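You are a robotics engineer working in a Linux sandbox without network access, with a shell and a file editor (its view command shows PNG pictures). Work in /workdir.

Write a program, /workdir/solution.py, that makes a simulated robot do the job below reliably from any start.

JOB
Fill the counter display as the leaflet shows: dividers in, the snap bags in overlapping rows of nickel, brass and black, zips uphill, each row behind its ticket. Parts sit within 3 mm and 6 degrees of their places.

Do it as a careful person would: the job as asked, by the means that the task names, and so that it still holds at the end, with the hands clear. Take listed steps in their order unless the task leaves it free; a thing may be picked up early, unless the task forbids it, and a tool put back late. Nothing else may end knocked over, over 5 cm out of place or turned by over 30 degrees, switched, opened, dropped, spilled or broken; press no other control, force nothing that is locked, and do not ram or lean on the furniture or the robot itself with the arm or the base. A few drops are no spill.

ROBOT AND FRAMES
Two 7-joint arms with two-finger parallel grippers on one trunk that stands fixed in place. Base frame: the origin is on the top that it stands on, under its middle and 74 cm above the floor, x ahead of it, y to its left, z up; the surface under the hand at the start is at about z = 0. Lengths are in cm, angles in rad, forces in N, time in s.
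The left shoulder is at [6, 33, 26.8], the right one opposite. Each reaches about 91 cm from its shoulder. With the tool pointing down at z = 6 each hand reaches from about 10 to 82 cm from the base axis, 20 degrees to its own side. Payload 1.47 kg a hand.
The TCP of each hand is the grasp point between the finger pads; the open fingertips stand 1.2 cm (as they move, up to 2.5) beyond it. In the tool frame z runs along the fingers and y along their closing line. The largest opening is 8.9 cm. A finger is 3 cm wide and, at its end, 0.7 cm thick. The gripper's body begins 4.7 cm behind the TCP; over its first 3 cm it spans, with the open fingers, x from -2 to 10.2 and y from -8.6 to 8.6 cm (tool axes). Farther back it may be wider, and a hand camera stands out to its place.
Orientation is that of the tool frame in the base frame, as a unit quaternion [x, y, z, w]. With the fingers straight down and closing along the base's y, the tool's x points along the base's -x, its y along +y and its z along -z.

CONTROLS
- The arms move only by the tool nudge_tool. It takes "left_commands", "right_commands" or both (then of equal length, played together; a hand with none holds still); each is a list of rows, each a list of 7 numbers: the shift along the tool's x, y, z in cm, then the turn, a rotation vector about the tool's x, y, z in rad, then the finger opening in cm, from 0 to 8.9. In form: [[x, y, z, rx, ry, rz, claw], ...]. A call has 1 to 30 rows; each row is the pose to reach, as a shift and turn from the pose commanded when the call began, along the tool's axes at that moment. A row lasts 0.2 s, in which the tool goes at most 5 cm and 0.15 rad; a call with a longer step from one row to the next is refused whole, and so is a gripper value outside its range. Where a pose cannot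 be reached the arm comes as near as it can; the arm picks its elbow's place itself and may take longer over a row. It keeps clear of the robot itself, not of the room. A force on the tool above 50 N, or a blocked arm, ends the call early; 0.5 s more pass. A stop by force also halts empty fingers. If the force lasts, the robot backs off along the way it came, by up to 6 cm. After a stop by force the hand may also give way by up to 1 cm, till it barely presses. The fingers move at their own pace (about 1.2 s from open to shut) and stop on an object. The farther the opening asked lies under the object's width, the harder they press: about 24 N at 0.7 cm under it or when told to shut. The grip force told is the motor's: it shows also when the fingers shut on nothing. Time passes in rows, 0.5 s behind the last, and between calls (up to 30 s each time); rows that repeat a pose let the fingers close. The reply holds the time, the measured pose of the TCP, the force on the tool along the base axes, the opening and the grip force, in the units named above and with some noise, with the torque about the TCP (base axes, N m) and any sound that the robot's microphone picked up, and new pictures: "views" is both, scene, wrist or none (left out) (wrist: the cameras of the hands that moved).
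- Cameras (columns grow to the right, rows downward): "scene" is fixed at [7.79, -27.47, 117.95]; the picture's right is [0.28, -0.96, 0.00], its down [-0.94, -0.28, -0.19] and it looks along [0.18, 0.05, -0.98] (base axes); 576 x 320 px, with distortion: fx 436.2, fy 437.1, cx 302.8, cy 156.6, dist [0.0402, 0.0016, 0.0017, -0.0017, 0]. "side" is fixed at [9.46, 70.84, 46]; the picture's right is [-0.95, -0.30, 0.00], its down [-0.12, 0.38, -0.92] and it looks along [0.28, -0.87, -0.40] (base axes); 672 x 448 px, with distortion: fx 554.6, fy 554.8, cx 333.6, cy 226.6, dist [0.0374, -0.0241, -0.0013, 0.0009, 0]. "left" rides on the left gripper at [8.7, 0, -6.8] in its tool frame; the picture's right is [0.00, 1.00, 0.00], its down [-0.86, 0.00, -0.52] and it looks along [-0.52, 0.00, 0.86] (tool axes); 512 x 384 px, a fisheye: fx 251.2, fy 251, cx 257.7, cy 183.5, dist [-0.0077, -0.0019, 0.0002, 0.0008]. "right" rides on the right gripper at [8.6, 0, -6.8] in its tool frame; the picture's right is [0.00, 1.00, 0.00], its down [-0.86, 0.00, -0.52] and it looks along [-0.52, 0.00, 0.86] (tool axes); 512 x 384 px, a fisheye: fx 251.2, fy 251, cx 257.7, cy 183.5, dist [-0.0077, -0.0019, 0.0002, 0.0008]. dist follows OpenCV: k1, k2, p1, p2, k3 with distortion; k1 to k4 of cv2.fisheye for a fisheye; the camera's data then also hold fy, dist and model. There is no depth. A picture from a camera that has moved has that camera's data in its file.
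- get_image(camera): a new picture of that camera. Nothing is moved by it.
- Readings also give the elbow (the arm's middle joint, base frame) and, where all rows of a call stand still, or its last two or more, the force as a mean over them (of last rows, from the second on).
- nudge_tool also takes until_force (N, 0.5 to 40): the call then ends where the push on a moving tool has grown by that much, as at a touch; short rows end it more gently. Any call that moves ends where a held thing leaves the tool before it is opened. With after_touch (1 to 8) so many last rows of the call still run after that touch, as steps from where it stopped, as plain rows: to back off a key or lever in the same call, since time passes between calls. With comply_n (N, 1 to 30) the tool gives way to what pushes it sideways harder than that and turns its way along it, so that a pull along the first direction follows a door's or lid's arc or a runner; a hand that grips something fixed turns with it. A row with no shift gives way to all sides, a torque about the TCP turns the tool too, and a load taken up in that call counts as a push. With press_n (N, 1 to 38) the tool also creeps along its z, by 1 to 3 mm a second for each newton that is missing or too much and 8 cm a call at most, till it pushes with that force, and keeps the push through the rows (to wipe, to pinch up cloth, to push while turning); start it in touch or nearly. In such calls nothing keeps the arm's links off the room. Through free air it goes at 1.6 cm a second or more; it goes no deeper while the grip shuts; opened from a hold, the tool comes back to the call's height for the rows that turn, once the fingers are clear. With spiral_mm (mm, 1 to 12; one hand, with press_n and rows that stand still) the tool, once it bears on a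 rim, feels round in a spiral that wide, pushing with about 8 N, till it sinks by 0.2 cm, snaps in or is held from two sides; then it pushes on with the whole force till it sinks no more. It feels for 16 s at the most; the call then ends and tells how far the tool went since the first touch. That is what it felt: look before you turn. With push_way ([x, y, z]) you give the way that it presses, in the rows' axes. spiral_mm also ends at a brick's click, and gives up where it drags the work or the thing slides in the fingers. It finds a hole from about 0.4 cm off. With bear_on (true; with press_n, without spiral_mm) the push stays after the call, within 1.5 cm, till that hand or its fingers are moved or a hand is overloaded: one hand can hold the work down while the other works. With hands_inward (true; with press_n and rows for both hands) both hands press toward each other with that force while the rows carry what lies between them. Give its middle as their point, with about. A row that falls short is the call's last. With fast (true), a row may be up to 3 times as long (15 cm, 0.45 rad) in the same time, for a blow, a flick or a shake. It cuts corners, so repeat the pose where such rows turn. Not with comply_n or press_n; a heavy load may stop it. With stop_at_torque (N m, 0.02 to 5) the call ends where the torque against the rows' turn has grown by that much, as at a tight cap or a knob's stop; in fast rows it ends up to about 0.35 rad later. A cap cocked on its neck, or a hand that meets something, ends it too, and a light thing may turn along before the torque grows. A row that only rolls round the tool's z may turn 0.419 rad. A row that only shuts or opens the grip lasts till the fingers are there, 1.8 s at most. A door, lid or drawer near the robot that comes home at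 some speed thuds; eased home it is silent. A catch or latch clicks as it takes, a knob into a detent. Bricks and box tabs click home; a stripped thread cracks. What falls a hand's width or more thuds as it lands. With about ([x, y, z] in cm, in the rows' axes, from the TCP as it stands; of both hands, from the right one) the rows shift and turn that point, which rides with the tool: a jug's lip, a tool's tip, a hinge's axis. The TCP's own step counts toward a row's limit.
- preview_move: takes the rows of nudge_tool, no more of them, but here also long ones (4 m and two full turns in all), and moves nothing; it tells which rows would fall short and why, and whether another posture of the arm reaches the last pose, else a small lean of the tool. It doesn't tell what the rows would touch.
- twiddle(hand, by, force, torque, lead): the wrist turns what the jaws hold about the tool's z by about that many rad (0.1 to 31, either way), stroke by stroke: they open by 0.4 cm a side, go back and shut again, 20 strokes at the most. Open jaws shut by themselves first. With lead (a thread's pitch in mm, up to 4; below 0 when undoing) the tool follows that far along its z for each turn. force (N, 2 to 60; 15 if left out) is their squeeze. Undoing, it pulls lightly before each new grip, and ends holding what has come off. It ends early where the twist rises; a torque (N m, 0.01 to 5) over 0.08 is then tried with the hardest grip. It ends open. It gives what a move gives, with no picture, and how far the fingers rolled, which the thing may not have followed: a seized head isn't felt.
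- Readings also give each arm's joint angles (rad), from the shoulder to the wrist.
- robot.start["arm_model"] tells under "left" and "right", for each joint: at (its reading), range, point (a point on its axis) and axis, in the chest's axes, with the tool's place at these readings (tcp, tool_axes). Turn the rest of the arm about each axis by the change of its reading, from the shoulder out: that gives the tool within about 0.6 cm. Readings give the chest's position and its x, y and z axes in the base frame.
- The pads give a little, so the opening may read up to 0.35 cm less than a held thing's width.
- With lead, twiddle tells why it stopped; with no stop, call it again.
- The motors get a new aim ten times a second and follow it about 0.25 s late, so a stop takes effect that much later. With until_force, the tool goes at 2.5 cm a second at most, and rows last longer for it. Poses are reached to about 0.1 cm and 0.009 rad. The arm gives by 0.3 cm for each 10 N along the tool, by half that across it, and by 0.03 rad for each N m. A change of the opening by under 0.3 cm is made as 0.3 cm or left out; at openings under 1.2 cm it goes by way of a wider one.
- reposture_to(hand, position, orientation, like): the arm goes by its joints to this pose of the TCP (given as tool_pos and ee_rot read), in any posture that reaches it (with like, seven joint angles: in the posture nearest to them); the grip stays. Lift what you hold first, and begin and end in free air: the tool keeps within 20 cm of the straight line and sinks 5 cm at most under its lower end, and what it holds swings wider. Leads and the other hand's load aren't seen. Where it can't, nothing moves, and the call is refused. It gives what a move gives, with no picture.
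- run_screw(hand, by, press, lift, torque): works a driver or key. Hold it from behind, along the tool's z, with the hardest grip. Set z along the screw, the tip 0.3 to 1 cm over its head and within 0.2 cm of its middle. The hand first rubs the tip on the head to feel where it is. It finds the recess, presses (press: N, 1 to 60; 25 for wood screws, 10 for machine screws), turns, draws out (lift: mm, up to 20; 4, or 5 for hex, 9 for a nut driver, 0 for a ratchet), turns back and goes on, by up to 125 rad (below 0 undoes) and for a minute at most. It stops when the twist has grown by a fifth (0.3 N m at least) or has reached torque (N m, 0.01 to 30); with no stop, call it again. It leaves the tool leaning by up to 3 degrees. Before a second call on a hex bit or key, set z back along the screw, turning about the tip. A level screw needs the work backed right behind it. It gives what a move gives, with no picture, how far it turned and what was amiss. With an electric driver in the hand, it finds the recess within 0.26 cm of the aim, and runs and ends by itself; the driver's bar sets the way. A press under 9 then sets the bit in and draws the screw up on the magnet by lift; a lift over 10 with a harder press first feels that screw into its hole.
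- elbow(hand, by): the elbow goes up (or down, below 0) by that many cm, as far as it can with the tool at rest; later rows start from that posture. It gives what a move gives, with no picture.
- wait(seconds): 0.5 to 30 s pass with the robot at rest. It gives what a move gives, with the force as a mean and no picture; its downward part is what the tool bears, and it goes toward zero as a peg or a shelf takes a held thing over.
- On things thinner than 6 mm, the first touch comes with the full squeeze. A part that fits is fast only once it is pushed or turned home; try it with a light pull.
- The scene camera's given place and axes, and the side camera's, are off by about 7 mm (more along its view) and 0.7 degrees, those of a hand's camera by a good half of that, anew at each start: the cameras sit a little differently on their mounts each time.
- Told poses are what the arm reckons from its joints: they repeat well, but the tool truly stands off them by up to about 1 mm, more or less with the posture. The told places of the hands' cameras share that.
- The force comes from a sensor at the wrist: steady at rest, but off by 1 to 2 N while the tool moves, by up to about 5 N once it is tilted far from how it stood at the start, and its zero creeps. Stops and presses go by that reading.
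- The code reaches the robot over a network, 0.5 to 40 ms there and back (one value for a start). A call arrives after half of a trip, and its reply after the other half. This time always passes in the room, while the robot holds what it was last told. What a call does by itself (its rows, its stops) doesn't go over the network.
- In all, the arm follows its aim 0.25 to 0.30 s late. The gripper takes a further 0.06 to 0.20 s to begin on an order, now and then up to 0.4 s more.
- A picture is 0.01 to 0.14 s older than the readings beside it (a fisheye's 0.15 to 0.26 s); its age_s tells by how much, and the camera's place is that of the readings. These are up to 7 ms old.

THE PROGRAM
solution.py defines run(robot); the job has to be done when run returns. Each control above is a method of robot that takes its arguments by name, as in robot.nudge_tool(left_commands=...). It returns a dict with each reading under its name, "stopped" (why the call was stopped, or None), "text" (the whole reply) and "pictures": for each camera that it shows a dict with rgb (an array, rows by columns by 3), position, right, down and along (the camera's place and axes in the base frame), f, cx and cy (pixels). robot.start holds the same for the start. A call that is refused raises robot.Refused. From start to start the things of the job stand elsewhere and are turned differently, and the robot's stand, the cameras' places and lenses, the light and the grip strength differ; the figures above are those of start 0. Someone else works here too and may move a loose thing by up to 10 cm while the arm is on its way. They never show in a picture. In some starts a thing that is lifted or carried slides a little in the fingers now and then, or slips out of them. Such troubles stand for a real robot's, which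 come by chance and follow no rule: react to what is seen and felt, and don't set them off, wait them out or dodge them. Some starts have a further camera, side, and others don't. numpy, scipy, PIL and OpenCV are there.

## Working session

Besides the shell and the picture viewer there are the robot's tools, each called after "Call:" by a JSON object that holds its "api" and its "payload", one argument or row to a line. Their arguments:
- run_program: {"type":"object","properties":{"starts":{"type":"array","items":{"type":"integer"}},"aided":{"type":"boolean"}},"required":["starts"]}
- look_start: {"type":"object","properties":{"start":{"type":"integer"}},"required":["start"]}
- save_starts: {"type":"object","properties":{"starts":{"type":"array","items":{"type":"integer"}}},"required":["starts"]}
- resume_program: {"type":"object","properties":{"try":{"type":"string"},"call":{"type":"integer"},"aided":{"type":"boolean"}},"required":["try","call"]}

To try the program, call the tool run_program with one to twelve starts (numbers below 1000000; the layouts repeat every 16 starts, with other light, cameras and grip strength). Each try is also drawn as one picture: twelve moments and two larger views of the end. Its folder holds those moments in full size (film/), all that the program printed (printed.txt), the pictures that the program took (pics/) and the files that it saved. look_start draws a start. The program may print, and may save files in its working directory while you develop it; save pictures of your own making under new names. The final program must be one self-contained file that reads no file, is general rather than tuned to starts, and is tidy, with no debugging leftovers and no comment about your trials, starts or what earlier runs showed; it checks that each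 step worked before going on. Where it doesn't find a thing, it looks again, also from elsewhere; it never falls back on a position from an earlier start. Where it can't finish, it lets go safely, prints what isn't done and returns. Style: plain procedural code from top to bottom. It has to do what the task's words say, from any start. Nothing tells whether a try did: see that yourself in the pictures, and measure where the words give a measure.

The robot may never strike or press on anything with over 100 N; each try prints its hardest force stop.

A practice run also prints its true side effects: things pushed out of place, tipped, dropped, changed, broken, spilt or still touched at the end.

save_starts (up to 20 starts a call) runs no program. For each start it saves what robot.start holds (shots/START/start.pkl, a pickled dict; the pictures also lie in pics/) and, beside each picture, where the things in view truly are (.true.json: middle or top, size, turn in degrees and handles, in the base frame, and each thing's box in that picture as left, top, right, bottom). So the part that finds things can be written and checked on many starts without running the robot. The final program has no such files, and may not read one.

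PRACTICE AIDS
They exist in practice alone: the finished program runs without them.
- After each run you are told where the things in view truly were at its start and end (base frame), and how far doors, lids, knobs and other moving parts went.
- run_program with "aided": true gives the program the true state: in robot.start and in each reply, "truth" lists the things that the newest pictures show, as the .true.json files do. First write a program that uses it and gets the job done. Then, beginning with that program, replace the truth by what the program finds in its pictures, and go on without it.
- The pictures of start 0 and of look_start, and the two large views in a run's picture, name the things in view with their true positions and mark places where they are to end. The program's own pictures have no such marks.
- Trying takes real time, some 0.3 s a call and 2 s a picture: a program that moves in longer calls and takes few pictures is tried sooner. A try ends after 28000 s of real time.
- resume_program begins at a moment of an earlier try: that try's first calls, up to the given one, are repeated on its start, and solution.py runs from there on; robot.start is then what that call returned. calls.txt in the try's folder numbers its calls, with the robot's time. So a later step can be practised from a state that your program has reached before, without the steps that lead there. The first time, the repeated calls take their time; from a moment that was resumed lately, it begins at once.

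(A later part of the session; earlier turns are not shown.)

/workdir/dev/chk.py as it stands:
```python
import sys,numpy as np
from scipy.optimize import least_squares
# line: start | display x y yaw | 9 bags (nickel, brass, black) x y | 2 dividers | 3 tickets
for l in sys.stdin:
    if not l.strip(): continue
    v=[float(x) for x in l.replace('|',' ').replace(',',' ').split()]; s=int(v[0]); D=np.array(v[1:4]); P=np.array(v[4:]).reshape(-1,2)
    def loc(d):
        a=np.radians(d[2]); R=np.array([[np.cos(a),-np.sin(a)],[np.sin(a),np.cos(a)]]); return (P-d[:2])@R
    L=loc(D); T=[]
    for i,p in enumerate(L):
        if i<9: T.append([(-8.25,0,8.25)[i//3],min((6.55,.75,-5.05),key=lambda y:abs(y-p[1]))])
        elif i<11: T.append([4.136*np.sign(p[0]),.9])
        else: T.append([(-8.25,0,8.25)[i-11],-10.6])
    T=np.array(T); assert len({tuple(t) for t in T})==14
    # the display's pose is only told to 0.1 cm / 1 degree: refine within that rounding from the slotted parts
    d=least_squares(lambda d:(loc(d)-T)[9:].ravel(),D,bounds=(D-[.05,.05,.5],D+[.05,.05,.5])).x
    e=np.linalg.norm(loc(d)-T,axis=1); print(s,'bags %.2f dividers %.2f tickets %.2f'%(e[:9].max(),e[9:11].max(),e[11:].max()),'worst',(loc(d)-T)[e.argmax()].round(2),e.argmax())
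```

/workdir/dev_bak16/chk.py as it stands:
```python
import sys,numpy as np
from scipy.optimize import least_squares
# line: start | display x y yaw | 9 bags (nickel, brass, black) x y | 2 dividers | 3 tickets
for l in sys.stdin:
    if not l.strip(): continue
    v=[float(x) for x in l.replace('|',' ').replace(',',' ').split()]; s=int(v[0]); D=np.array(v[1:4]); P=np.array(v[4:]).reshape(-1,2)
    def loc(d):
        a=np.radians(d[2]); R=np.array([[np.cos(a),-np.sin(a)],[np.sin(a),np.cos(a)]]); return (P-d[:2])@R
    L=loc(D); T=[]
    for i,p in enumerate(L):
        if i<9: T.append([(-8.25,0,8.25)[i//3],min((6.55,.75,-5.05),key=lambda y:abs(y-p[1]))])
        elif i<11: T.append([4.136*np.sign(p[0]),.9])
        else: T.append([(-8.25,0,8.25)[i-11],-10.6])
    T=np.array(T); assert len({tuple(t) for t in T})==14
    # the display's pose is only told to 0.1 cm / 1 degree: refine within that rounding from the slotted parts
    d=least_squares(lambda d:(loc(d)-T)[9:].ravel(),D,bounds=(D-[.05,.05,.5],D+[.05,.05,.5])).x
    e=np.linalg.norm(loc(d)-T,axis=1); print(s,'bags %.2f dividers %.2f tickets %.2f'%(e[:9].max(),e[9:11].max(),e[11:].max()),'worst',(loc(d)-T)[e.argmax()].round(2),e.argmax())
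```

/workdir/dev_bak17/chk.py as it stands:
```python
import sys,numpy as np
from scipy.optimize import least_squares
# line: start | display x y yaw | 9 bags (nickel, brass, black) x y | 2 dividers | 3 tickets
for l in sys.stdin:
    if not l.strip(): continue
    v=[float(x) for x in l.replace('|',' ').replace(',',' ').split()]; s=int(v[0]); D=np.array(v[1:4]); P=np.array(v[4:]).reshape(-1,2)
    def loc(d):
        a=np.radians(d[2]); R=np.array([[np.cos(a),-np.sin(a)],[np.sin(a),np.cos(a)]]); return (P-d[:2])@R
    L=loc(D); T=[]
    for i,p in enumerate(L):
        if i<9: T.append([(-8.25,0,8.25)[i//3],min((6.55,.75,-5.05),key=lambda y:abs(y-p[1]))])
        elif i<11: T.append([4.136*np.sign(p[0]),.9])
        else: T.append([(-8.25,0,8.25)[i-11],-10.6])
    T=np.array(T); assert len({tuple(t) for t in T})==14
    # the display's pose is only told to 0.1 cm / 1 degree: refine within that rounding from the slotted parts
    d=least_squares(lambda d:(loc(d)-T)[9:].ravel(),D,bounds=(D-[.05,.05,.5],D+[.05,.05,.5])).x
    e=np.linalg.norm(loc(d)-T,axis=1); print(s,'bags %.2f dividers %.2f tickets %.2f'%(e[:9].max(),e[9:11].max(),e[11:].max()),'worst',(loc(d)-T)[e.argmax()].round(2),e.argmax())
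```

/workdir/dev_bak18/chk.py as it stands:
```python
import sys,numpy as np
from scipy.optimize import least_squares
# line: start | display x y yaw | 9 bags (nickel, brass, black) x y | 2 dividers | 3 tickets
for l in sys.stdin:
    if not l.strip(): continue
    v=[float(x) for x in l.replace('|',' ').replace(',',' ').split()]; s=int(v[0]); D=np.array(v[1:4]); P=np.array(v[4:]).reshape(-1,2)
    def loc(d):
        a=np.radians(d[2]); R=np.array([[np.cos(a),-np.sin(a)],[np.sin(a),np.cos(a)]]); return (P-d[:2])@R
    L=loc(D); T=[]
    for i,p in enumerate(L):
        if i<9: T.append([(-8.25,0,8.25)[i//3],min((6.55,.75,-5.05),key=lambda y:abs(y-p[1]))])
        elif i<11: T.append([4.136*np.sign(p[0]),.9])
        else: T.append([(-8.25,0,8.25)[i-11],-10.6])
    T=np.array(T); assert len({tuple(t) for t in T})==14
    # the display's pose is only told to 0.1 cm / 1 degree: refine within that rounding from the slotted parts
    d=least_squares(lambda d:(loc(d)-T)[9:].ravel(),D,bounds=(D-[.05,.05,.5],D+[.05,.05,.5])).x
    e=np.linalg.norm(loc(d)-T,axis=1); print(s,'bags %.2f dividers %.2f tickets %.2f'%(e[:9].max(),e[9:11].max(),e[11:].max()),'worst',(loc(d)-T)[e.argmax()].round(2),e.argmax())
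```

```bash
cd /workdir; for s in 232 252 253 254 255 257 258 264 272 275 260 266; do echo -n "$s: "; cat runs/061_start$s/printed.txt | tr '\n' ' '; done; echo; python dev/chk.py <<'E'
232 36.6 -21.2 -89|37.2 -12.9 43.0 -12.9 31.4 -13.0 43.1 -21.1 37.3 -21.2 31.5 -21.3 37.4 -29.4 43.2 -29.3 31.6 -29.3|37.5 -25.3 37.5 -17.1|26.0 -13.1 26.1 -21.4 26.2 -29.6
252 39.0 -17.7 87|43.6 -26.3 32.0 -25.6 37.8 -26.0 32.4 -17.3 38.2 -17.7 44.0 -18.0 38.7 -9.4 32.9 -9.1 44.4 -9.8|37.9 -21.7 38.3 -13.5|49.0 -26.4 49.5 -18.2 49.9 -10.0
253 26.7 -21.3 -95|28.1 -13.0 33.9 -13.6 22.4 -12.6 27.5 -21.3 33.2 -21.8 21.7 -20.9 21.0 -29.1 32.6 -30.0 26.8 -29.5|27.3 -25.5 28.0 -17.3|16.9 -12.2 16.3 -20.4 15.6 -28.6
254 29.9 -20.6 -86|30.0 -12.3 35.8 -11.9 24.3 -12.7 24.9 -21.0 36.4 -20.1 30.7 -20.5 31.3 -28.7 37.1 -28.3 25.5 -29.2|30.6 -16.4 31.1 -24.6|18.8 -13.2 19.4 -21.3 20.1 -29.5
255 36.1 -20.4 13|29.2 -27.1 26.7 -15.8 28.0 -21.5 34.8 -13.9 36.1 -19.6 37.3 -25.3 44.0 -17.8 42.7 -12.2 45.4 -23.5|39.9 -18.6 31.9 -20.4|30.5 -32.4 38.5 -30.6 46.5 -28.8
257 35.8 -19.7 19|27.7 -21.7 25.9 -16.2 29.7 -27.2 35.5 -19.0 33.6 -13.5 37.5 -24.4 45.2 -21.7 41.4 -10.8 43.3 -16.3|39.3 -17.5 31.6 -20.2|31.5 -32.3 39.3 -29.6 47.1 -26.9
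258 35.9 -18.2 -172|43.3 -12.0 45.0 -23.5 44.2 -17.8 36.1 -18.9 36.9 -24.7 35.2 -13.2 27.9 -20.1 28.7 -25.9 27.1 -14.4|40.1 -18.5 32.0 -19.7|42.6 -6.6 34.5 -7.8 26.3 -9.0
264 36.5 -20.7 -92|37.5 -12.5 43.3 -12.7 31.7 -12.3 37.2 -20.7 43.0 -20.9 31.4 -20.6 37.0 -29.0 42.8 -29.1 31.2 -28.8|37.2 -24.9 37.5 -16.7|26.2 -12.2 26.0 -20.4 25.8 -28.5
272 28.3 -19.9 -79|27.5 -11.7 33.2 -10.7 21.8 -12.7 29.0 -19.7 34.7 -18.7 23.3 -20.8 36.2 -26.8 30.5 -27.8 24.8 -29.0|28.5 -15.7 30.0 -23.8|16.5 -13.8 17.9 -21.8 19.4 -29.9
275 27.6 55.3 -98|29.5 63.3 35.2 62.4 23.7 64.1 28.3 55.1 34.0 54.3 22.6 56.0 27.1 46.9 32.8 46.1 21.4 47.8|27.9 51.1 29.0 59.2|18.3 65.0 17.1 56.8 16.0 48.7
260 27.5 -19.5 180|35.7 -20.2 35.8 -26.1 35.8 -14.5 27.6 -14.4 27.5 -20.2 27.4 -26.0 19.3 -20.2 19.3 -14.4 19.2 -26.0|23.4 -20.3 31.6 -20.4|35.7 -9.0 27.6 -9.0 19.4 -8.9
266 26.9 -20.4 -96|28.6 -12.3 34.3 -12.9 22.8 -11.7 33.4 -21.1 27.6 -20.4 21.9 -19.8 21.0 -28.0 32.5 -29.3 26.7 -28.6|28.3 -16.4 27.3 -24.5|17.4 -11.0 16.5 -19.2 15.6 -27.3
E
cmp solution.py final_v5.py && echo same
```

```text
232: 252: 253: 254: 255: 257: 258: 264: 272: 275: 260: 266: 
232 bags 0.26 dividers 0.11 tickets 0.07 worst [-0.24 -0.1 ] 8
252 bags 0.15 dividers 0.07 tickets 0.11 worst [-0.15 -0.04] 2
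253 bags 0.17 dividers 0.04 tickets 0.11 worst [-0.14 -0.1 ] 0
254 bags 0.09 dividers 0.07 tickets 0.13 worst [-0.06  0.11] 13
255 bags 0.17 dividers 0.07 tickets 0.14 worst [0.17 0.03] 3
257 bags 0.10 dividers 0.10 tickets 0.09 worst [-0.03 -0.1 ] 8
258 bags 0.12 dividers 0.09 tickets 0.07 worst [ 0.09 -0.09] 0
264 bags 0.10 dividers 0.10 tickets 0.19 worst [-0.14  0.12] 13
272 bags 0.13 dividers 0.03 tickets 0.11 worst [ 0.08 -0.1 ] 1
275 bags 0.15 dividers 0.11 tickets 0.09 worst [ 0.14 -0.04] 1
260 bags 0.13 dividers 0.10 tickets 0.12 worst [ 0.05 -0.12] 0
266 bags 0.13 dividers 0.10 tickets 0.13 worst [-0.07  0.11] 13
same
```

View /workdir/runs/061_start252/film.png

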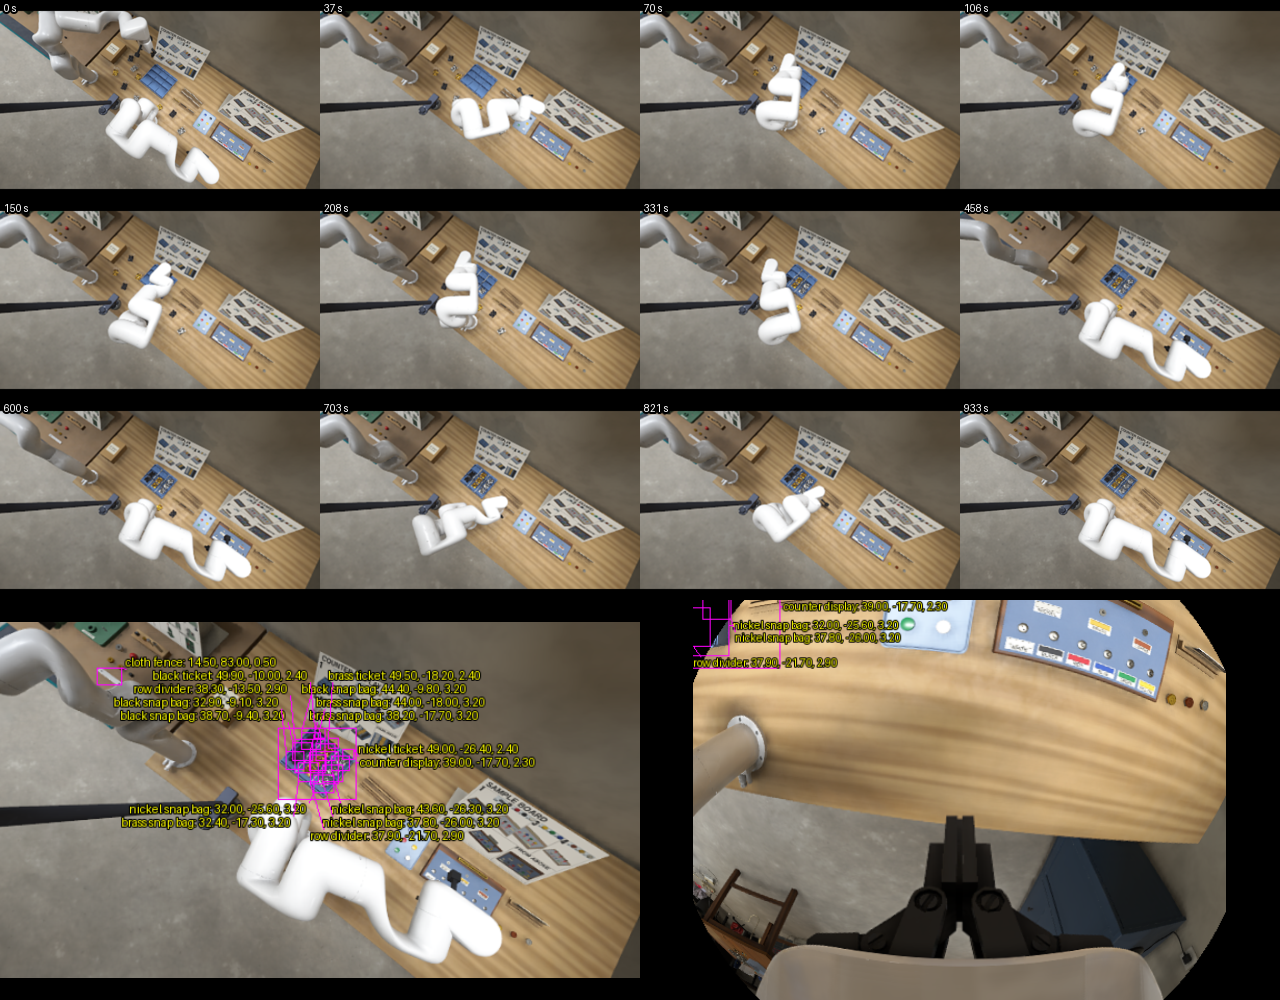

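Call:
{"api": "run_program", "payload": {
  "starts": [261,262,263,265,267,269,270,273,274,280,288,291]
}}

```text
start 261: the program ran to its end; ended at 577 s after 432 calls; force stops 0; side effects: none; picture: runs/062_start261/film.png
truly, at the start (base frame, cm): counter display middle [33.0, -19.9, 2.3], turned -89.0 degrees; nickel snap bag middle [16.9, -6.1, 0.9], turned 177.0 degrees; nickel snap bag middle [37.6, 9.1, 0.9], turned -104.0 degrees; nickel snap bag middle [17.0, -60.4, 0.9], turned 118.0 degrees; brass snap bag middle [10.6, 12.6, 0.9], turned -116.0 degrees; brass snap bag middle [36.9, -2.5, 0.9], turned -81.0 degrees; brass snap bag middle [20.4, -40.4, 0.9], turned -96.0 degrees; black snap bag middle [25.3, 11.5, 0.9], turned -88.0 degrees; black snap bag middle [24.8, 19.2, 0.9], turned -88.0 degrees; black snap bag middle [18.1, -50.8, 0.9], turned -73.0 degrees; row divider middle [40.1, -45.4, 2.7], turned 2.0 degrees; row divider middle [43.7, -45.3, 2.7], turned 2.0 degrees; nickel ticket middle [32.5, -57.6, 2.2], turned -93.0 degrees; brass ticket middle [33.2, -42.1, 2.2], turned -93.0 degrees; black ticket middle [32.8, -49.8, 2.2], turned -93.0 degrees; counter display leaflet middle [60.7, -26.7, 13.3], turned -83.0 degrees
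truly, at the end (base frame, cm): counter display middle [33.0, -19.9, 2.3], turned -89.0 degrees; nickel snap bag middle [33.7, -11.5, 3.2], turned -89.0 degrees; nickel snap bag middle [39.5, -11.6, 3.2], turned -89.0 degrees; nickel snap bag middle [27.9, -11.7, 3.2], turned -89.0 degrees; brass snap bag middle [33.8, -19.8, 3.2], turned -89.0 degrees; brass snap bag middle [39.6, -19.8, 3.2], turned -89.0 degrees; brass snap bag middle [27.9, -20.0, 3.2], turned -89.0 degrees; black snap bag middle [33.8, -28.0, 3.2], turned -89.0 degrees; black snap bag middle [39.6, -27.9, 3.2], turned -89.0 degrees; black snap bag middle [28.0, -28.2, 3.2], turned -89.0 degrees; row divider middle [33.9, -24.0, 2.9], turned 91.0 degrees; row divider middle [33.9, -15.8, 2.9], turned 90.0 degrees; nickel ticket middle [22.4, -11.7, 2.4], turned -89.0 degrees; brass ticket middle [22.5, -20.0, 2.4], turned -89.0 degrees; black ticket middle [22.6, -28.2, 2.4], turned -89.0 degrees; white snap cap middle [27.8, -72.6, 0.9], turned -90.0 degrees

start 262: the program ran to its end; ended at 740 s after 529 calls; force stops 0; side effects: none; picture: runs/062_start262/film.png
truly, at the start (base frame, cm): counter display middle [32.9, -18.0, 2.3], turned -89.0 degrees; nickel snap bag middle [12.1, -11.5, 0.9], turned -72.0 degrees; nickel snap bag middle [48.7, 1.6, 0.9], turned -103.0 degrees; nickel snap bag middle [16.7, -58.6, 0.9], turned -109.0 degrees; brass snap bag middle [12.7, 14.5, 0.9], turned 160.0 degrees; brass snap bag middle [36.4, 4.3, 0.9], turned -95.0 degrees; brass snap bag middle [17.5, -37.6, 0.9], turned 161.0 degrees; black snap bag middle [13.3, 3.2, 0.9], turned -85.0 degrees; black snap bag middle [28.0, 19.9, 0.9], turned -95.0 degrees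; black snap bag middle [17.0, -48.2, 0.9], turned -105.0 degrees; row divider middle [42.6, -48.2, 2.7], turned -12.0 degrees; row divider middle [46.1, -48.9, 2.7], turned -12.0 degrees; nickel ticket middle [32.4, -56.8, 2.2], turned -90.0 degrees; brass ticket middle [32.5, -41.2, 2.2], turned -90.0 degrees; black ticket middle [32.4, -49.0, 2.2], turned -90.0 degrees; white snap cap middle [27.8, -72.6, 0.9], turned -90.0 degrees
truly, at the end (base frame, cm): counter display middle [32.9, -18.0, 2.3], turned -89.0 degrees; nickel snap bag middle [27.8, -9.8, 3.2], turned -89.0 degrees; nickel snap bag middle [39.3, -9.8, 3.2], turned -89.0 degrees; nickel snap bag middle [33.6, -9.7, 3.2], turned -89.0 degrees; brass snap bag middle [33.6, -18.0, 3.2], turned -89.0 degrees; brass snap bag middle [39.4, -18.0, 3.2], turned -89.0 degrees; brass snap bag middle [27.8, -18.1, 3.2], turned -89.0 degrees; black snap bag middle [33.7, -26.3, 3.2], turned -89.0 degrees; black snap bag middle [39.5, -26.2, 3.2], turned -89.0 degrees; black snap bag middle [27.9, -26.5, 3.2], turned -89.0 degrees; row divider middle [33.9, -22.2, 2.9], turned 91.0 degrees; row divider middle [33.8, -13.9, 2.9], turned 90.0 degrees; nickel ticket middle [22.3, -10.0, 2.4], turned -89.0 degrees; brass ticket middle [22.4, -18.2, 2.4], turned -89.0 degrees; black ticket middle [22.5, -26.3, 2.4], turned -89.0 degrees; white snap cap middle [27.8, -72.6, 0.9], turned -90.0 degrees

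start 263: the program ran to its end; ended at 658 s after 473 calls; force stops 0; side effects: none; picture: runs/062_start263/film.png
truly, at the start (base frame, cm): counter display middle [31.5, -18.4, 2.3], turned -83.0 degrees; nickel snap bag middle [20.8, 0.6, 0.9], turned -92.0 degrees; nickel snap bag middle [38.6, 7.9, 0.9], turned -91.0 degrees; nickel snap bag middle [12.9, -48.0, 0.9], turned -82.0 degrees; brass snap bag middle [13.8, 17.1, 0.9], turned -112.0 degrees; brass snap bag middle [31.6, 0.6, 0.9], turned -97.0 degrees; brass snap bag middle [19.6, -39.0, 0.9], turned 96.0 degrees; black snap bag middle [19.6, 7.8, 0.9], turned -91.0 degrees; black snap bag middle [35.1, 15.1, 0.9], turned -92.0 degrees; black snap bag middle [23.8, -50.0, 0.9], turned -87.0 degrees; row divider middle [39.0, -48.0, 2.7], turned 0.0 degrees; row divider middle [42.6, -48.0, 2.7], turned 0.0 degrees; nickel ticket middle [33.5, -55.8, 2.2], turned -90.0 degrees; brass ticket middle [33.5, -40.2, 2.2], turned -90.0 degrees; black ticket middle [33.5, -48.0, 2.2], turned -90.0 degrees; counter display leaflet middle [57.1, -22.3, 13.3], turned -86.0 degrees
truly, at the end (base frame, cm): counter display middle [31.4, -18.7, 2.3], turned -82.0 degrees; nickel snap bag middle [31.0, -10.6, 3.2], turned -82.0 degrees; nickel snap bag middle [36.7, -9.7, 3.2], turned -82.0 degrees; nickel snap bag middle [25.2, -11.3, 3.2], turned -82.0 degrees; brass snap bag middle [32.1, -18.6, 3.2], turned -82.0 degrees; brass snap bag middle [37.9, -17.9, 3.2], turned -82.0 degrees; brass snap bag middle [26.4, -19.5, 3.2], turned -82.0 degrees; black snap bag middle [33.2, -26.8, 3.2], turned -82.0 degrees; black snap bag middle [39.0, -25.9, 3.2], turned -82.0 degrees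; black snap bag middle [27.5, -27.6, 3.2], turned -82.0 degrees; row divider middle [31.8, -14.6, 2.9], turned 98.0 degrees; row divider middle [32.9, -22.7, 2.9], turned 98.0 degrees; nickel ticket middle [19.8, -12.0, 2.4], turned -82.0 degrees; brass ticket middle [21.0, -20.2, 2.4], turned -82.0 degrees; black ticket middle [22.1, -28.4, 2.4], turned -82.0 degrees; cloth fence middle [14.5, 83.0, 0.5], turned -90.0 degrees

start 265: the program ran to its end; ended at 600 s after 448 calls; force stops 0; side effects: none; picture: runs/062_start265/film.png
truly, at the start (base frame, cm): counter display middle [33.8, -19.4, 2.3], turned -88.0 degrees; nickel snap bag middle [11.8, -4.8, 0.9], turned -49.0 degrees; nickel snap bag middle [49.4, 8.8, 0.9], turned -73.0 degrees; nickel snap bag middle [20.6, -57.8, 0.9], turned -113.0 degrees; brass snap bag middle [15.1, 17.6, 0.9], turned -49.0 degrees; brass snap bag middle [35.6, 4.7, 0.9], turned -67.0 degrees; brass snap bag middle [23.1, -39.5, 0.9], turned -99.0 degrees; black snap bag middle [19.9, 5.5, 0.9], turned -103.0 degrees; black snap bag middle [43.0, 18.4, 0.9], turned -89.0 degrees; black snap bag middle [17.5, -48.1, 0.9], turned -101.0 degrees; row divider middle [40.9, -45.8, 2.7], turned 4.0 degrees; row divider middle [44.5, -45.5, 2.7], turned 4.0 degrees; nickel ticket middle [34.0, -55.1, 2.2], turned -86.0 degrees; brass ticket middle [33.1, -39.6, 2.2], turned -86.0 degrees; black ticket middle [33.5, -47.3, 2.2], turned -86.0 degrees; counter display leaflet middle [60.5, -28.1, 13.3], turned -87.0 degrees
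truly, at the end (base frame, cm): counter display middle [33.8, -19.4, 2.3], turned -88.0 degrees; nickel snap bag middle [34.2, -11.1, 3.2], turned -88.0 degrees; nickel snap bag middle [40.0, -10.9, 3.2], turned -88.0 degrees; nickel snap bag middle [28.4, -11.3, 3.2], turned -88.0 degrees; brass snap bag middle [28.8, -19.5, 3.2], turned -88.0 degrees; brass snap bag middle [40.3, -19.1, 3.2], turned -88.0 degrees; brass snap bag middle [34.5, -19.3, 3.2], turned -88.0 degrees; black snap bag middle [34.9, -27.5, 3.2], turned -88.0 degrees; black snap bag middle [40.7, -27.3, 3.2], turned -88.0 degrees; black snap bag middle [29.1, -27.8, 3.2], turned -88.0 degrees; row divider middle [34.9, -23.4, 2.9], turned 92.0 degrees; row divider middle [34.6, -15.3, 2.9], turned 92.0 degrees; nickel ticket middle [23.0, -11.6, 2.4], turned -88.0 degrees; brass ticket middle [23.3, -19.7, 2.4], turned -88.0 degrees; black ticket middle [23.6, -27.9, 2.4], turned -88.0 degrees; cloth fence middle [14.5, 83.0, 0.5], turned -90.0 degrees

start 267: the program ran to its end; ended at 1534 s after 1022 calls; force stops 0; side effects: none; picture: runs/062_start267/film.png
truly, at the start (base frame, cm): counter display middle [27.3, -20.2, 2.3], turned -84.0 degrees; nickel snap bag middle [13.3, -1.1, 0.9], turned -80.0 degrees; nickel snap bag middle [37.7, 7.2, 0.9], turned -93.0 degrees; nickel snap bag middle [16.1, -58.6, 0.9], turned -84.0 degrees; brass snap bag middle [18.3, 18.3, 0.9], turned 33.0 degrees; brass snap bag middle [30.3, -0.9, 0.9], turned -78.0 degrees; brass snap bag middle [23.8, -39.4, 0.9], turned -100.0 degrees; black snap bag middle [22.5, 7.1, 0.9], turned -90.0 degrees; black snap bag middle [42.9, 18.4, 0.9], turned -57.0 degrees;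 black snap bag middle [13.6, -48.2, 0.9], turned -70.0 degrees; row divider middle [47.1, -49.2, 2.7], turned -7.0 degrees; row divider middle [50.7, -49.7, 2.7], turned -7.0 degrees; nickel ticket middle [38.5, -55.6, 2.2], turned -77.0 degrees; brass ticket middle [35.0, -40.4, 2.2], turned -77.0 degrees; black ticket middle [36.8, -48.0, 2.2], turned -77.0 degrees; white snap cap middle [27.8, -72.6, 0.9], turned -90.0 degrees
truly, at the end (base frame, cm): counter display middle [27.1, -20.5, 2.3], turned -83.0 degrees; nickel snap bag middle [26.8, -12.3, 3.2], turned -83.0 degrees; nickel snap bag middle [32.5, -11.6, 3.2], turned -83.0 degrees; nickel snap bag middle [21.0, -13.0, 3.2], turned -83.0 degrees; brass snap bag middle [27.8, -20.4, 3.2], turned -83.0 degrees; brass snap bag middle [33.6, -19.6, 3.2], turned -83.0 degrees; brass snap bag middle [22.1, -21.1, 3.2], turned -83.0 degrees; black snap bag middle [28.8, -28.5, 3.2], turned -83.0 degrees; black snap bag middle [34.6, -27.8, 3.2], turned -83.0 degrees; black snap bag middle [23.1, -29.3, 3.2], turned -83.0 degrees; row divider middle [27.5, -16.4, 2.9], turned 97.0 degrees; row divider middle [28.5, -24.5, 2.9], turned -83.0 degrees; nickel ticket middle [38.5, -55.6, 2.2], turned -77.0 degrees; brass ticket middle [73.3, 56.9, 0.1], turned 57.0 degrees; black ticket middle [36.8, -48.0, 2.2], turned -77.0 degrees; cloth fence middle [14.5, 83.0, 0.5], turned -90.0 degrees
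Not finished: no brass ticket can be found and brought to its place
Not in place: brass ticket, black ticket, nickel ticket

start 269: the program ran to its end; ended at 751 s after 513 calls; force stops 0; side effects: none; picture: runs/062_start269/film.png
truly, at the start (base frame, cm): counter display middle [26.7, -21.3, 2.3], turned -95.0 degrees; nickel snap bag middle [22.8, -1.0, 0.9], turned -108.0 degrees; nickel snap bag middle [44.9, 9.7, 0.9], turned -84.0 degrees; nickel snap bag middle [13.3, -57.6, 0.9], turned -110.0 degrees; brass snap bag middle [23.8, 17.5, 0.9], turned -121.0 degrees; brass snap bag middle [34.4, 2.2, 0.9], turned 173.0 degrees; brass snap bag middle [20.5, -39.5, 0.9], turned -82.0 degrees; black snap bag middle [11.0, 5.5, 0.9], turned -76.0 degrees; black snap bag middle [40.2, 17.8, 0.9], turned -90.0 degrees; black snap bag middle [20.2, -47.6, 0.9], turned -86.0 degrees; row divider middle [40.7, -49.1, 2.7], turned -5.0 degrees; row divider middle [44.3, -49.4, 2.7], turned -5.0 degrees; nickel ticket middle [33.5, -55.8, 2.2], turned -90.0 degrees; brass ticket middle [33.5, -40.2, 2.2], turned -90.0 degrees; black ticket middle [33.5, -48.0, 2.2], turned -90.0 degrees; counter display leaflet middle [62.9, -26.7, 13.3], turned -97.0 degrees
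truly, at the end (base frame, cm): counter display middle [26.7, -21.3, 2.3], turned -94.0 degrees; nickel snap bag middle [28.1, -13.1, 3.2], turned -94.0 degrees; nickel snap bag middle [33.8, -13.7, 3.2], turned -94.0 degrees; nickel snap bag middle [22.3, -12.7, 3.2], turned -94.0 degrees; brass snap bag middle [27.4, -21.4, 3.2], turned -94.0 degrees; brass snap bag middle [33.2, -21.9, 3.2], turned -94.0 degrees; brass snap bag middle [21.7, -20.9, 3.2], turned -94.0 degrees; black snap bag middle [21.0, -29.0, 3.2], turned -94.0 degrees; black snap bag middle [32.6, -30.1, 3.2], turned -94.0 degrees; black snap bag middle [26.8, -29.6, 3.2], turned -94.0 degrees; row divider middle [27.2, -25.5, 2.9], turned 86.0 degrees; row divider middle [27.9, -17.4, 2.9], turned 85.0 degrees; nickel ticket middle [16.8, -12.3, 2.4], turned -94.0 degrees; brass ticket middle [16.2, -20.5, 2.4], turned -94.0 degrees; black ticket middle [15.6, -28.7, 2.4], turned -94.0 degrees; cloth fence middle [14.5, 83.0, 0.5], turned -90.0 degrees

start 270: the program ran to its end; ended at 600 s after 440 calls; force stops 0; side effects: none; picture: runs/062_start270/film.png
truly, at the start (base frame, cm): counter display middle [29.9, -20.6, 2.3], turned -86.0 degrees; nickel snap bag middle [25.5, -0.7, 0.9], turned -37.0 degrees; nickel snap bag middle [36.8, 7.9, 0.9], turned -82.0 degrees; nickel snap bag middle [24.1, -58.1, 0.9], turned -108.0 degrees; brass snap bag middle [12.2, 5.5, 0.9], turned -70.0 degrees; brass snap bag middle [36.9, -2.2, 0.9], turned -81.0 degrees; brass snap bag middle [24.4, -40.1, 0.9], turned -84.0 degrees; black snap bag middle [24.8, 11.8, 0.9], turned -90.0 degrees; black snap bag middle [45.0, 19.4, 0.9], turned -87.0 degrees; black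 snap bag middle [22.7, -49.0, 0.9], turned -99.0 degrees; row divider middle [41.4, -50.1, 2.7], turned -2.0 degrees; row divider middle [45.0, -50.2, 2.7], turned -2.0 degrees; nickel ticket middle [33.6, -55.6, 2.2], turned -95.0 degrees; brass ticket middle [34.9, -40.1, 2.2], turned -95.0 degrees; black ticket middle [34.3, -47.9, 2.2], turned -95.0 degrees; counter display leaflet middle [62.9, -18.2, 13.3], turned -80.0 degrees
truly, at the end (base frame, cm): counter display middle [29.9, -20.6, 2.3], turned -86.0 degrees; nickel snap bag middle [30.1, -12.3, 3.2], turned -86.0 degrees; nickel snap bag middle [35.9, -11.9, 3.2], turned -86.0 degrees; nickel snap bag middle [24.3, -12.7, 3.2], turned -86.0 degrees; brass snap bag middle [36.5, -20.0, 3.2], turned -86.0 degrees; brass snap bag middle [30.7, -20.5, 3.2], turned -86.0 degrees; brass snap bag middle [24.9, -20.9, 3.2], turned -86.0 degrees; black snap bag middle [31.3, -28.7, 3.2], turned -86.0 degrees; black snap bag middle [37.1, -28.3, 3.2], turned -86.0 degrees; black snap bag middle [25.5, -29.1, 3.2], turned -86.0 degrees; row divider middle [30.6, -16.4, 2.9], turned 94.0 degrees; row divider middle [31.2, -24.6, 2.9], turned 94.0 degrees; nickel ticket middle [18.9, -13.1, 2.4], turned -86.0 degrees; brass ticket middle [19.5, -21.4, 2.4], turned -86.0 degrees; black ticket middle [20.1, -29.5, 2.4], turned -86.0 degrees; cloth fence middle [14.5, 83.0, 0.5], turned -90.0 degrees

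start 273: the program ran to its end; ended at 619 s after 456 calls; force stops 0; side effects: none; picture: runs/062_start273/film.png
truly, at the start (base frame, cm): counter display middle [35.8, -19.7, 2.3], turned 19.0 degrees; nickel snap bag middle [19.0, 0.8, 0.9], turned -96.0 degrees; nickel snap bag middle [37.6, 8.6, 0.9], turned -88.0 degrees; nickel snap bag middle [18.9, -56.4, 0.9], turned -98.0 degrees; brass snap bag middle [16.8, 17.5, 0.9], turned -92.0 degrees; brass snap bag middle [40.4, 0.0, 0.9], turned -85.0 degrees; brass snap bag middle [22.0, -40.8, 0.9], turned -88.0 degrees; black snap bag middle [21.9, 10.2, 0.9], turned -87.0 degrees; black snap bag middle [36.7, 17.9, 0.9], turned -17.0 degrees; black snap bag middle [21.9, -47.7, 0.9], turned -91.0 degrees; row divider middle [45.9, -50.6, 2.7], turned -3.0 degrees; row divider middle [49.5, -50.8, 2.7], turned -3.0 degrees; nickel ticket middle [34.8, -56.0, 2.2], turned -84.0 degrees; brass ticket middle [33.0, -40.5, 2.2], turned -84.0 degrees; black ticket middle [33.9, -48.3, 2.2], turned -84.0 degrees; white snap cap middle [27.8, -72.6, 0.9], turned -90.0 degrees
truly, at the end (base frame, cm): counter display middle [35.3, -19.8, 2.3], turned 17.0 degrees; nickel snap bag middle [27.4, -21.5, 3.2], turned 17.0 degrees; nickel snap bag middle [25.6, -16.0, 3.2], turned 17.0 degrees; nickel snap bag middle [29.1, -27.0, 3.2], turned 17.0 degrees; brass snap bag middle [35.1, -19.0, 3.2], turned 17.0 degrees; brass snap bag middle [33.4, -13.5, 3.2], turned 17.0 degrees; brass snap bag middle [36.9, -24.6, 3.2], turned 17.0 degrees; black snap bag middle [43.0, -16.6, 3.2], turned 17.0 degrees; black snap bag middle [41.3, -11.1, 3.2], turned 17.0 degrees; black snap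 bag middle [44.8, -22.1, 3.2], turned 17.0 degrees; row divider middle [39.0, -17.7, 2.9], turned 17.0 degrees; row divider middle [31.2, -20.2, 2.9], turned 18.0 degrees; nickel ticket middle [30.7, -32.3, 2.4], turned 17.0 degrees; brass ticket middle [38.5, -29.8, 2.4], turned 18.0 degrees; black ticket middle [46.3, -27.3, 2.4], turned 17.0 degrees; white snap cap middle [27.8, -72.6, 0.9], turned -90.0 degrees

start 274: the program ran to its end; ended at 588 s after 428 calls; force stops 0; side effects: none; picture: runs/062_start274/film.png
truly, at the start (base frame, cm): counter display middle [35.9, -18.2, 2.3], turned -172.0 degrees; nickel snap bag middle [14.7, -9.3, 0.9], turned -113.0 degrees; nickel snap bag middle [47.1, 6.9, 0.9], turned -98.0 degrees; nickel snap bag middle [19.9, -57.7, 0.9], turned -78.0 degrees; brass snap bag middle [17.5, 16.5, 0.9], turned -103.0 degrees; brass snap bag middle [34.3, -0.7, 0.9], turned -91.0 degrees; brass snap bag middle [21.2, -36.8, 0.9], turned -84.0 degrees; black snap bag middle [18.6, 4.6, 0.9], turned -75.0 degrees; black snap bag middle [37.9, 16.5, 0.9], turned -123.0 degrees; black snap bag middle [22.2, -46.1, 0.9], turned -125.0 degrees; row divider middle [46.1, -48.2, 2.7], turned 31.0 degrees; row divider middle [49.2, -46.4, 2.7], turned 31.0 degrees; nickel ticket middle [33.9, -53.0, 2.2], turned -86.0 degrees; brass ticket middle [33.0, -37.4, 2.2], turned -86.0 degrees; black ticket middle [33.4, -45.2, 2.2], turned -86.0 degrees; counter display leaflet middle [64.1, -12.3, 13.3], turned -88.0 degrees
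truly, at the end (base frame, cm): counter display middle [35.9, -18.2, 2.3], turned -172.0 degrees; nickel snap bag middle [43.4, -12.0, 3.2], turned -172.0 degrees; nickel snap bag middle [45.0, -23.5, 3.2], turned -172.0 degrees; nickel snap bag middle [44.2, -17.8, 3.2], turned -172.0 degrees; brass snap bag middle [36.0, -19.0, 3.2], turned -172.0 degrees; brass snap bag middle [36.9, -24.7, 3.2], turned -172.0 degrees; brass snap bag middle [35.2, -13.2, 3.2], turned -172.0 degrees; black snap bag middle [27.9, -20.2, 3.2], turned -172.0 degrees; black snap bag middle [28.7, -25.9, 3.2], turned -172.0 degrees; black snap bag middle [27.0, -14.4, 3.2], turned -172.0 degrees; row divider middle [32.0, -19.7, 2.9], turned 8.0 degrees; row divider middle [40.1, -18.6, 2.9], turned 8.0 degrees; nickel ticket middle [42.6, -6.7, 2.4], turned -172.0 degrees; brass ticket middle [34.5, -7.8, 2.4], turned -172.0 degrees; black ticket middle [26.4, -9.0, 2.4], turned -172.0 degrees; white snap cap middle [27.8, -72.6, 0.9], turned -90.0 degrees

start 280: the program ran to its end; ended at 811 s after 643 calls; force stops 0; side effects: none; picture: runs/062_start280/film.png
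truly, at the start (base frame, cm): counter display middle [36.7, -20.9, 2.3], turned -91.0 degrees; nickel snap bag middle [18.3, -1.3, 0.9], turned -85.0 degrees; nickel snap bag middle [40.8, 8.6, 0.9], turned -74.0 degrees; nickel snap bag middle [18.6, -57.1, 0.9], turned -85.0 degrees; brass snap bag middle [14.1, 18.1, 0.9], turned -65.0 degrees; brass snap bag middle [37.5, -2.7, 0.9], turned -85.0 degrees; brass snap bag middle [17.8, -30.7, 0.9], turned -91.0 degrees; black snap bag middle [25.5, 10.3, 0.9], turned -96.0 degrees; black snap bag middle [43.3, 19.3, 0.9], turned -114.0 degrees; black snap bag middle [24.4, -48.3, 0.9], turned -117.0 degrees; row divider middle [43.3, -49.6, 2.7], turned -23.0 degrees; row divider middle [46.7, -51.0, 2.7], turned -23.0 degrees; nickel ticket middle [33.5, -55.8, 2.2], turned -90.0 degrees; brass ticket middle [33.5, -40.2, 2.2], turned -90.0 degrees; black ticket middle [33.5, -48.0, 2.2], turned -90.0 degrees; counter display leaflet middle [66.8, -24.2, 13.3], turned -92.0 degrees
truly, at the end (base frame, cm): counter display middle [36.7, -20.9, 2.3], turned -91.0 degrees; nickel snap bag middle [37.6, -12.6, 3.2], turned -91.0 degrees; nickel snap bag middle [43.4, -12.7, 3.2], turned -91.0 degrees; nickel snap bag middle [31.8, -12.4, 3.2], turned -91.0 degrees; brass snap bag middle [37.4, -20.9, 3.2], turned -91.0 degrees; brass snap bag middle [43.2, -21.0, 3.2], turned -91.0 degrees; brass snap bag middle [31.7, -21.2, 3.2], turned -91.0 degrees; black snap bag middle [37.3, -29.0, 3.2], turned -91.0 degrees; black snap bag middle [43.1, -29.2, 3.2], turned -91.0 degrees; black snap bag middle [31.5, -28.9, 3.2], turned -91.0 degrees; row divider middle [37.5, -25.0, 2.9], turned 89.0 degrees; row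 divider middle [37.7, -16.8, 2.9], turned 89.0 degrees; nickel ticket middle [26.3, -12.4, 2.4], turned -91.0 degrees; brass ticket middle [26.2, -20.6, 2.4], turned -91.0 degrees; black ticket middle [26.1, -28.9, 2.4], turned -91.0 degrees; white snap cap middle [27.8, -72.6, 0.9], turned -90.0 degrees

start 288: the program ran to its end; ended at 630 s after 465 calls; force stops 0; side effects: none; picture: runs/062_start288/film.png
truly, at the start (base frame, cm): counter display middle [28.5, -19.9, 2.3], turned -80.0 degrees; nickel snap bag middle [22.3, 0.0, 0.9], turned -80.0 degrees; nickel snap bag middle [38.5, 9.4, 0.9], turned -94.0 degrees; nickel snap bag middle [15.8, -56.4, 0.9], turned -79.0 degrees; brass snap bag middle [24.5, 18.8, 0.9], turned -117.0 degrees; brass snap bag middle [37.9, 0.6, 0.9], turned -91.0 degrees; brass snap bag middle [25.9, -40.8, 0.9], turned 90.0 degrees; black snap bag middle [20.9, 9.1, 0.9], turned -74.0 degrees; black snap bag middle [44.1, 18.7, 0.9], turned -73.0 degrees; black snap bag middle [19.7, -47.9, 0.9], turned -93.0 degrees; row divider middle [49.6, -46.9, 2.7], turned -22.0 degrees; row divider middle [53.0, -48.3, 2.7], turned -22.0 degrees; nickel ticket middle [35.4, -55.9, 2.2], turned -98.0 degrees; brass ticket middle [37.6, -40.5, 2.2], turned -98.0 degrees; black ticket middle [36.5, -48.2, 2.2], turned -98.0 degrees; counter display leaflet middle [58.6, -11.0, 13.3], turned -98.0 degrees
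truly, at the end (base frame, cm): counter display middle [28.6, -20.0, 2.3], turned -80.0 degrees; nickel snap bag middle [27.9, -11.7, 3.2], turned -80.0 degrees; nickel snap bag middle [33.5, -10.6, 3.2], turned -80.0 degrees; nickel snap bag middle [22.1, -12.8, 3.2], turned -80.0 degrees; brass snap bag middle [29.3, -19.8, 3.2], turned -80.0 degrees; brass snap bag middle [35.0, -18.8, 3.2], turned -80.0 degrees; brass snap bag middle [23.6, -20.8, 3.2], turned -80.0 degrees; black snap bag middle [30.8, -27.9, 3.2], turned -80.0 degrees; black snap bag middle [36.5, -26.7, 3.2], turned -80.0 degrees; black snap bag middle [25.1, -29.0, 3.2], turned -80.0 degrees; row divider middle [28.8, -15.8, 2.9], turned 100.0 degrees; row divider middle [30.2, -23.9, 2.9], turned 100.0 degrees; nickel ticket middle [16.8, -13.8, 2.4], turned -80.0 degrees; brass ticket middle [18.2, -21.8, 2.4], turned -79.0 degrees; black ticket middle [19.8, -29.9, 2.4], turned -79.0 degrees; white snap cap middle [27.8, -72.6, 0.9], turned -90.0 degrees

start 291: the program ran to its end; ended at 737 s after 544 calls; force stops 0; side effects: none; picture: runs/062_start291/film.png
truly, at the start (base frame, cm): counter display middle [27.7, 55.5, 2.3], turned -99.0 degrees; nickel snap bag middle [19.0, 75.0, 0.9], turned -78.0 degrees; nickel snap bag middle [33.1, 82.4, 0.9], turned -85.0 degrees; nickel snap bag middle [5.1, 20.9, 0.9], turned 91.0 degrees; brass snap bag middle [11.8, 93.4, 0.9], turned -132.0 degrees; brass snap bag middle [34.1, 74.3, 0.9], turned -97.0 degrees; brass snap bag middle [19.8, 35.7, 0.9], turned -95.0 degrees; black snap bag middle [15.1, 83.0, 0.9], turned -94.0 degrees; black snap bag middle [41.9, 91.4, 0.9], turned 102.0 degrees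; black snap bag middle [18.0, 26.2, 0.9], turned -106.0 degrees; row divider middle [35.4, 25.5, 2.7], turned 7.0 degrees; row divider middle [39.0, 26.0, 2.7], turned 7.0 degrees; nickel ticket middle [28.5, 19.2, 2.2], turned -90.0 degrees; brass ticket middle [28.5, 34.8, 2.2], turned -90.0 degrees; black ticket middle [28.5, 27.0, 2.2], turned -90.0 degrees; blue snap cap middle [33.2, 7.6, 0.9], turned -90.0 degrees
truly, at the end (base frame, cm): counter display middle [27.8, 55.5, 2.3], turned -99.0 degrees; nickel snap bag middle [29.9, 63.6, 3.2], turned -99.0 degrees; nickel snap bag middle [35.6, 62.7, 3.2], turned -99.0 degrees; nickel snap bag middle [24.1, 64.3, 3.2], turned -99.0 degrees; brass snap bag middle [34.3, 54.5, 3.2], turned -99.0 degrees; brass snap bag middle [28.6, 55.4, 3.2], turned -99.0 degrees; brass snap bag middle [22.8, 56.3, 3.2], turned -99.0 degrees; black snap bag middle [27.3, 47.3, 3.2], turned -99.0 degrees; black snap bag middle [33.0, 46.4, 3.2], turned -99.0 degrees; black snap bag middle [21.5, 48.1, 3.2], turned -99.0 degrees; row divider middle [28.0, 51.3, 2.9], turned 81.0 degrees; row divider middle [29.4, 59.4, 2.9], turned 81.0 degrees; nickel ticket middle [18.7, 65.3, 2.4], turned -99.0 degrees; brass ticket middle [17.4, 57.1, 2.4], turned -99.0 degrees; black ticket middle [16.2, 49.0, 2.4], turned -99.0 degrees
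```

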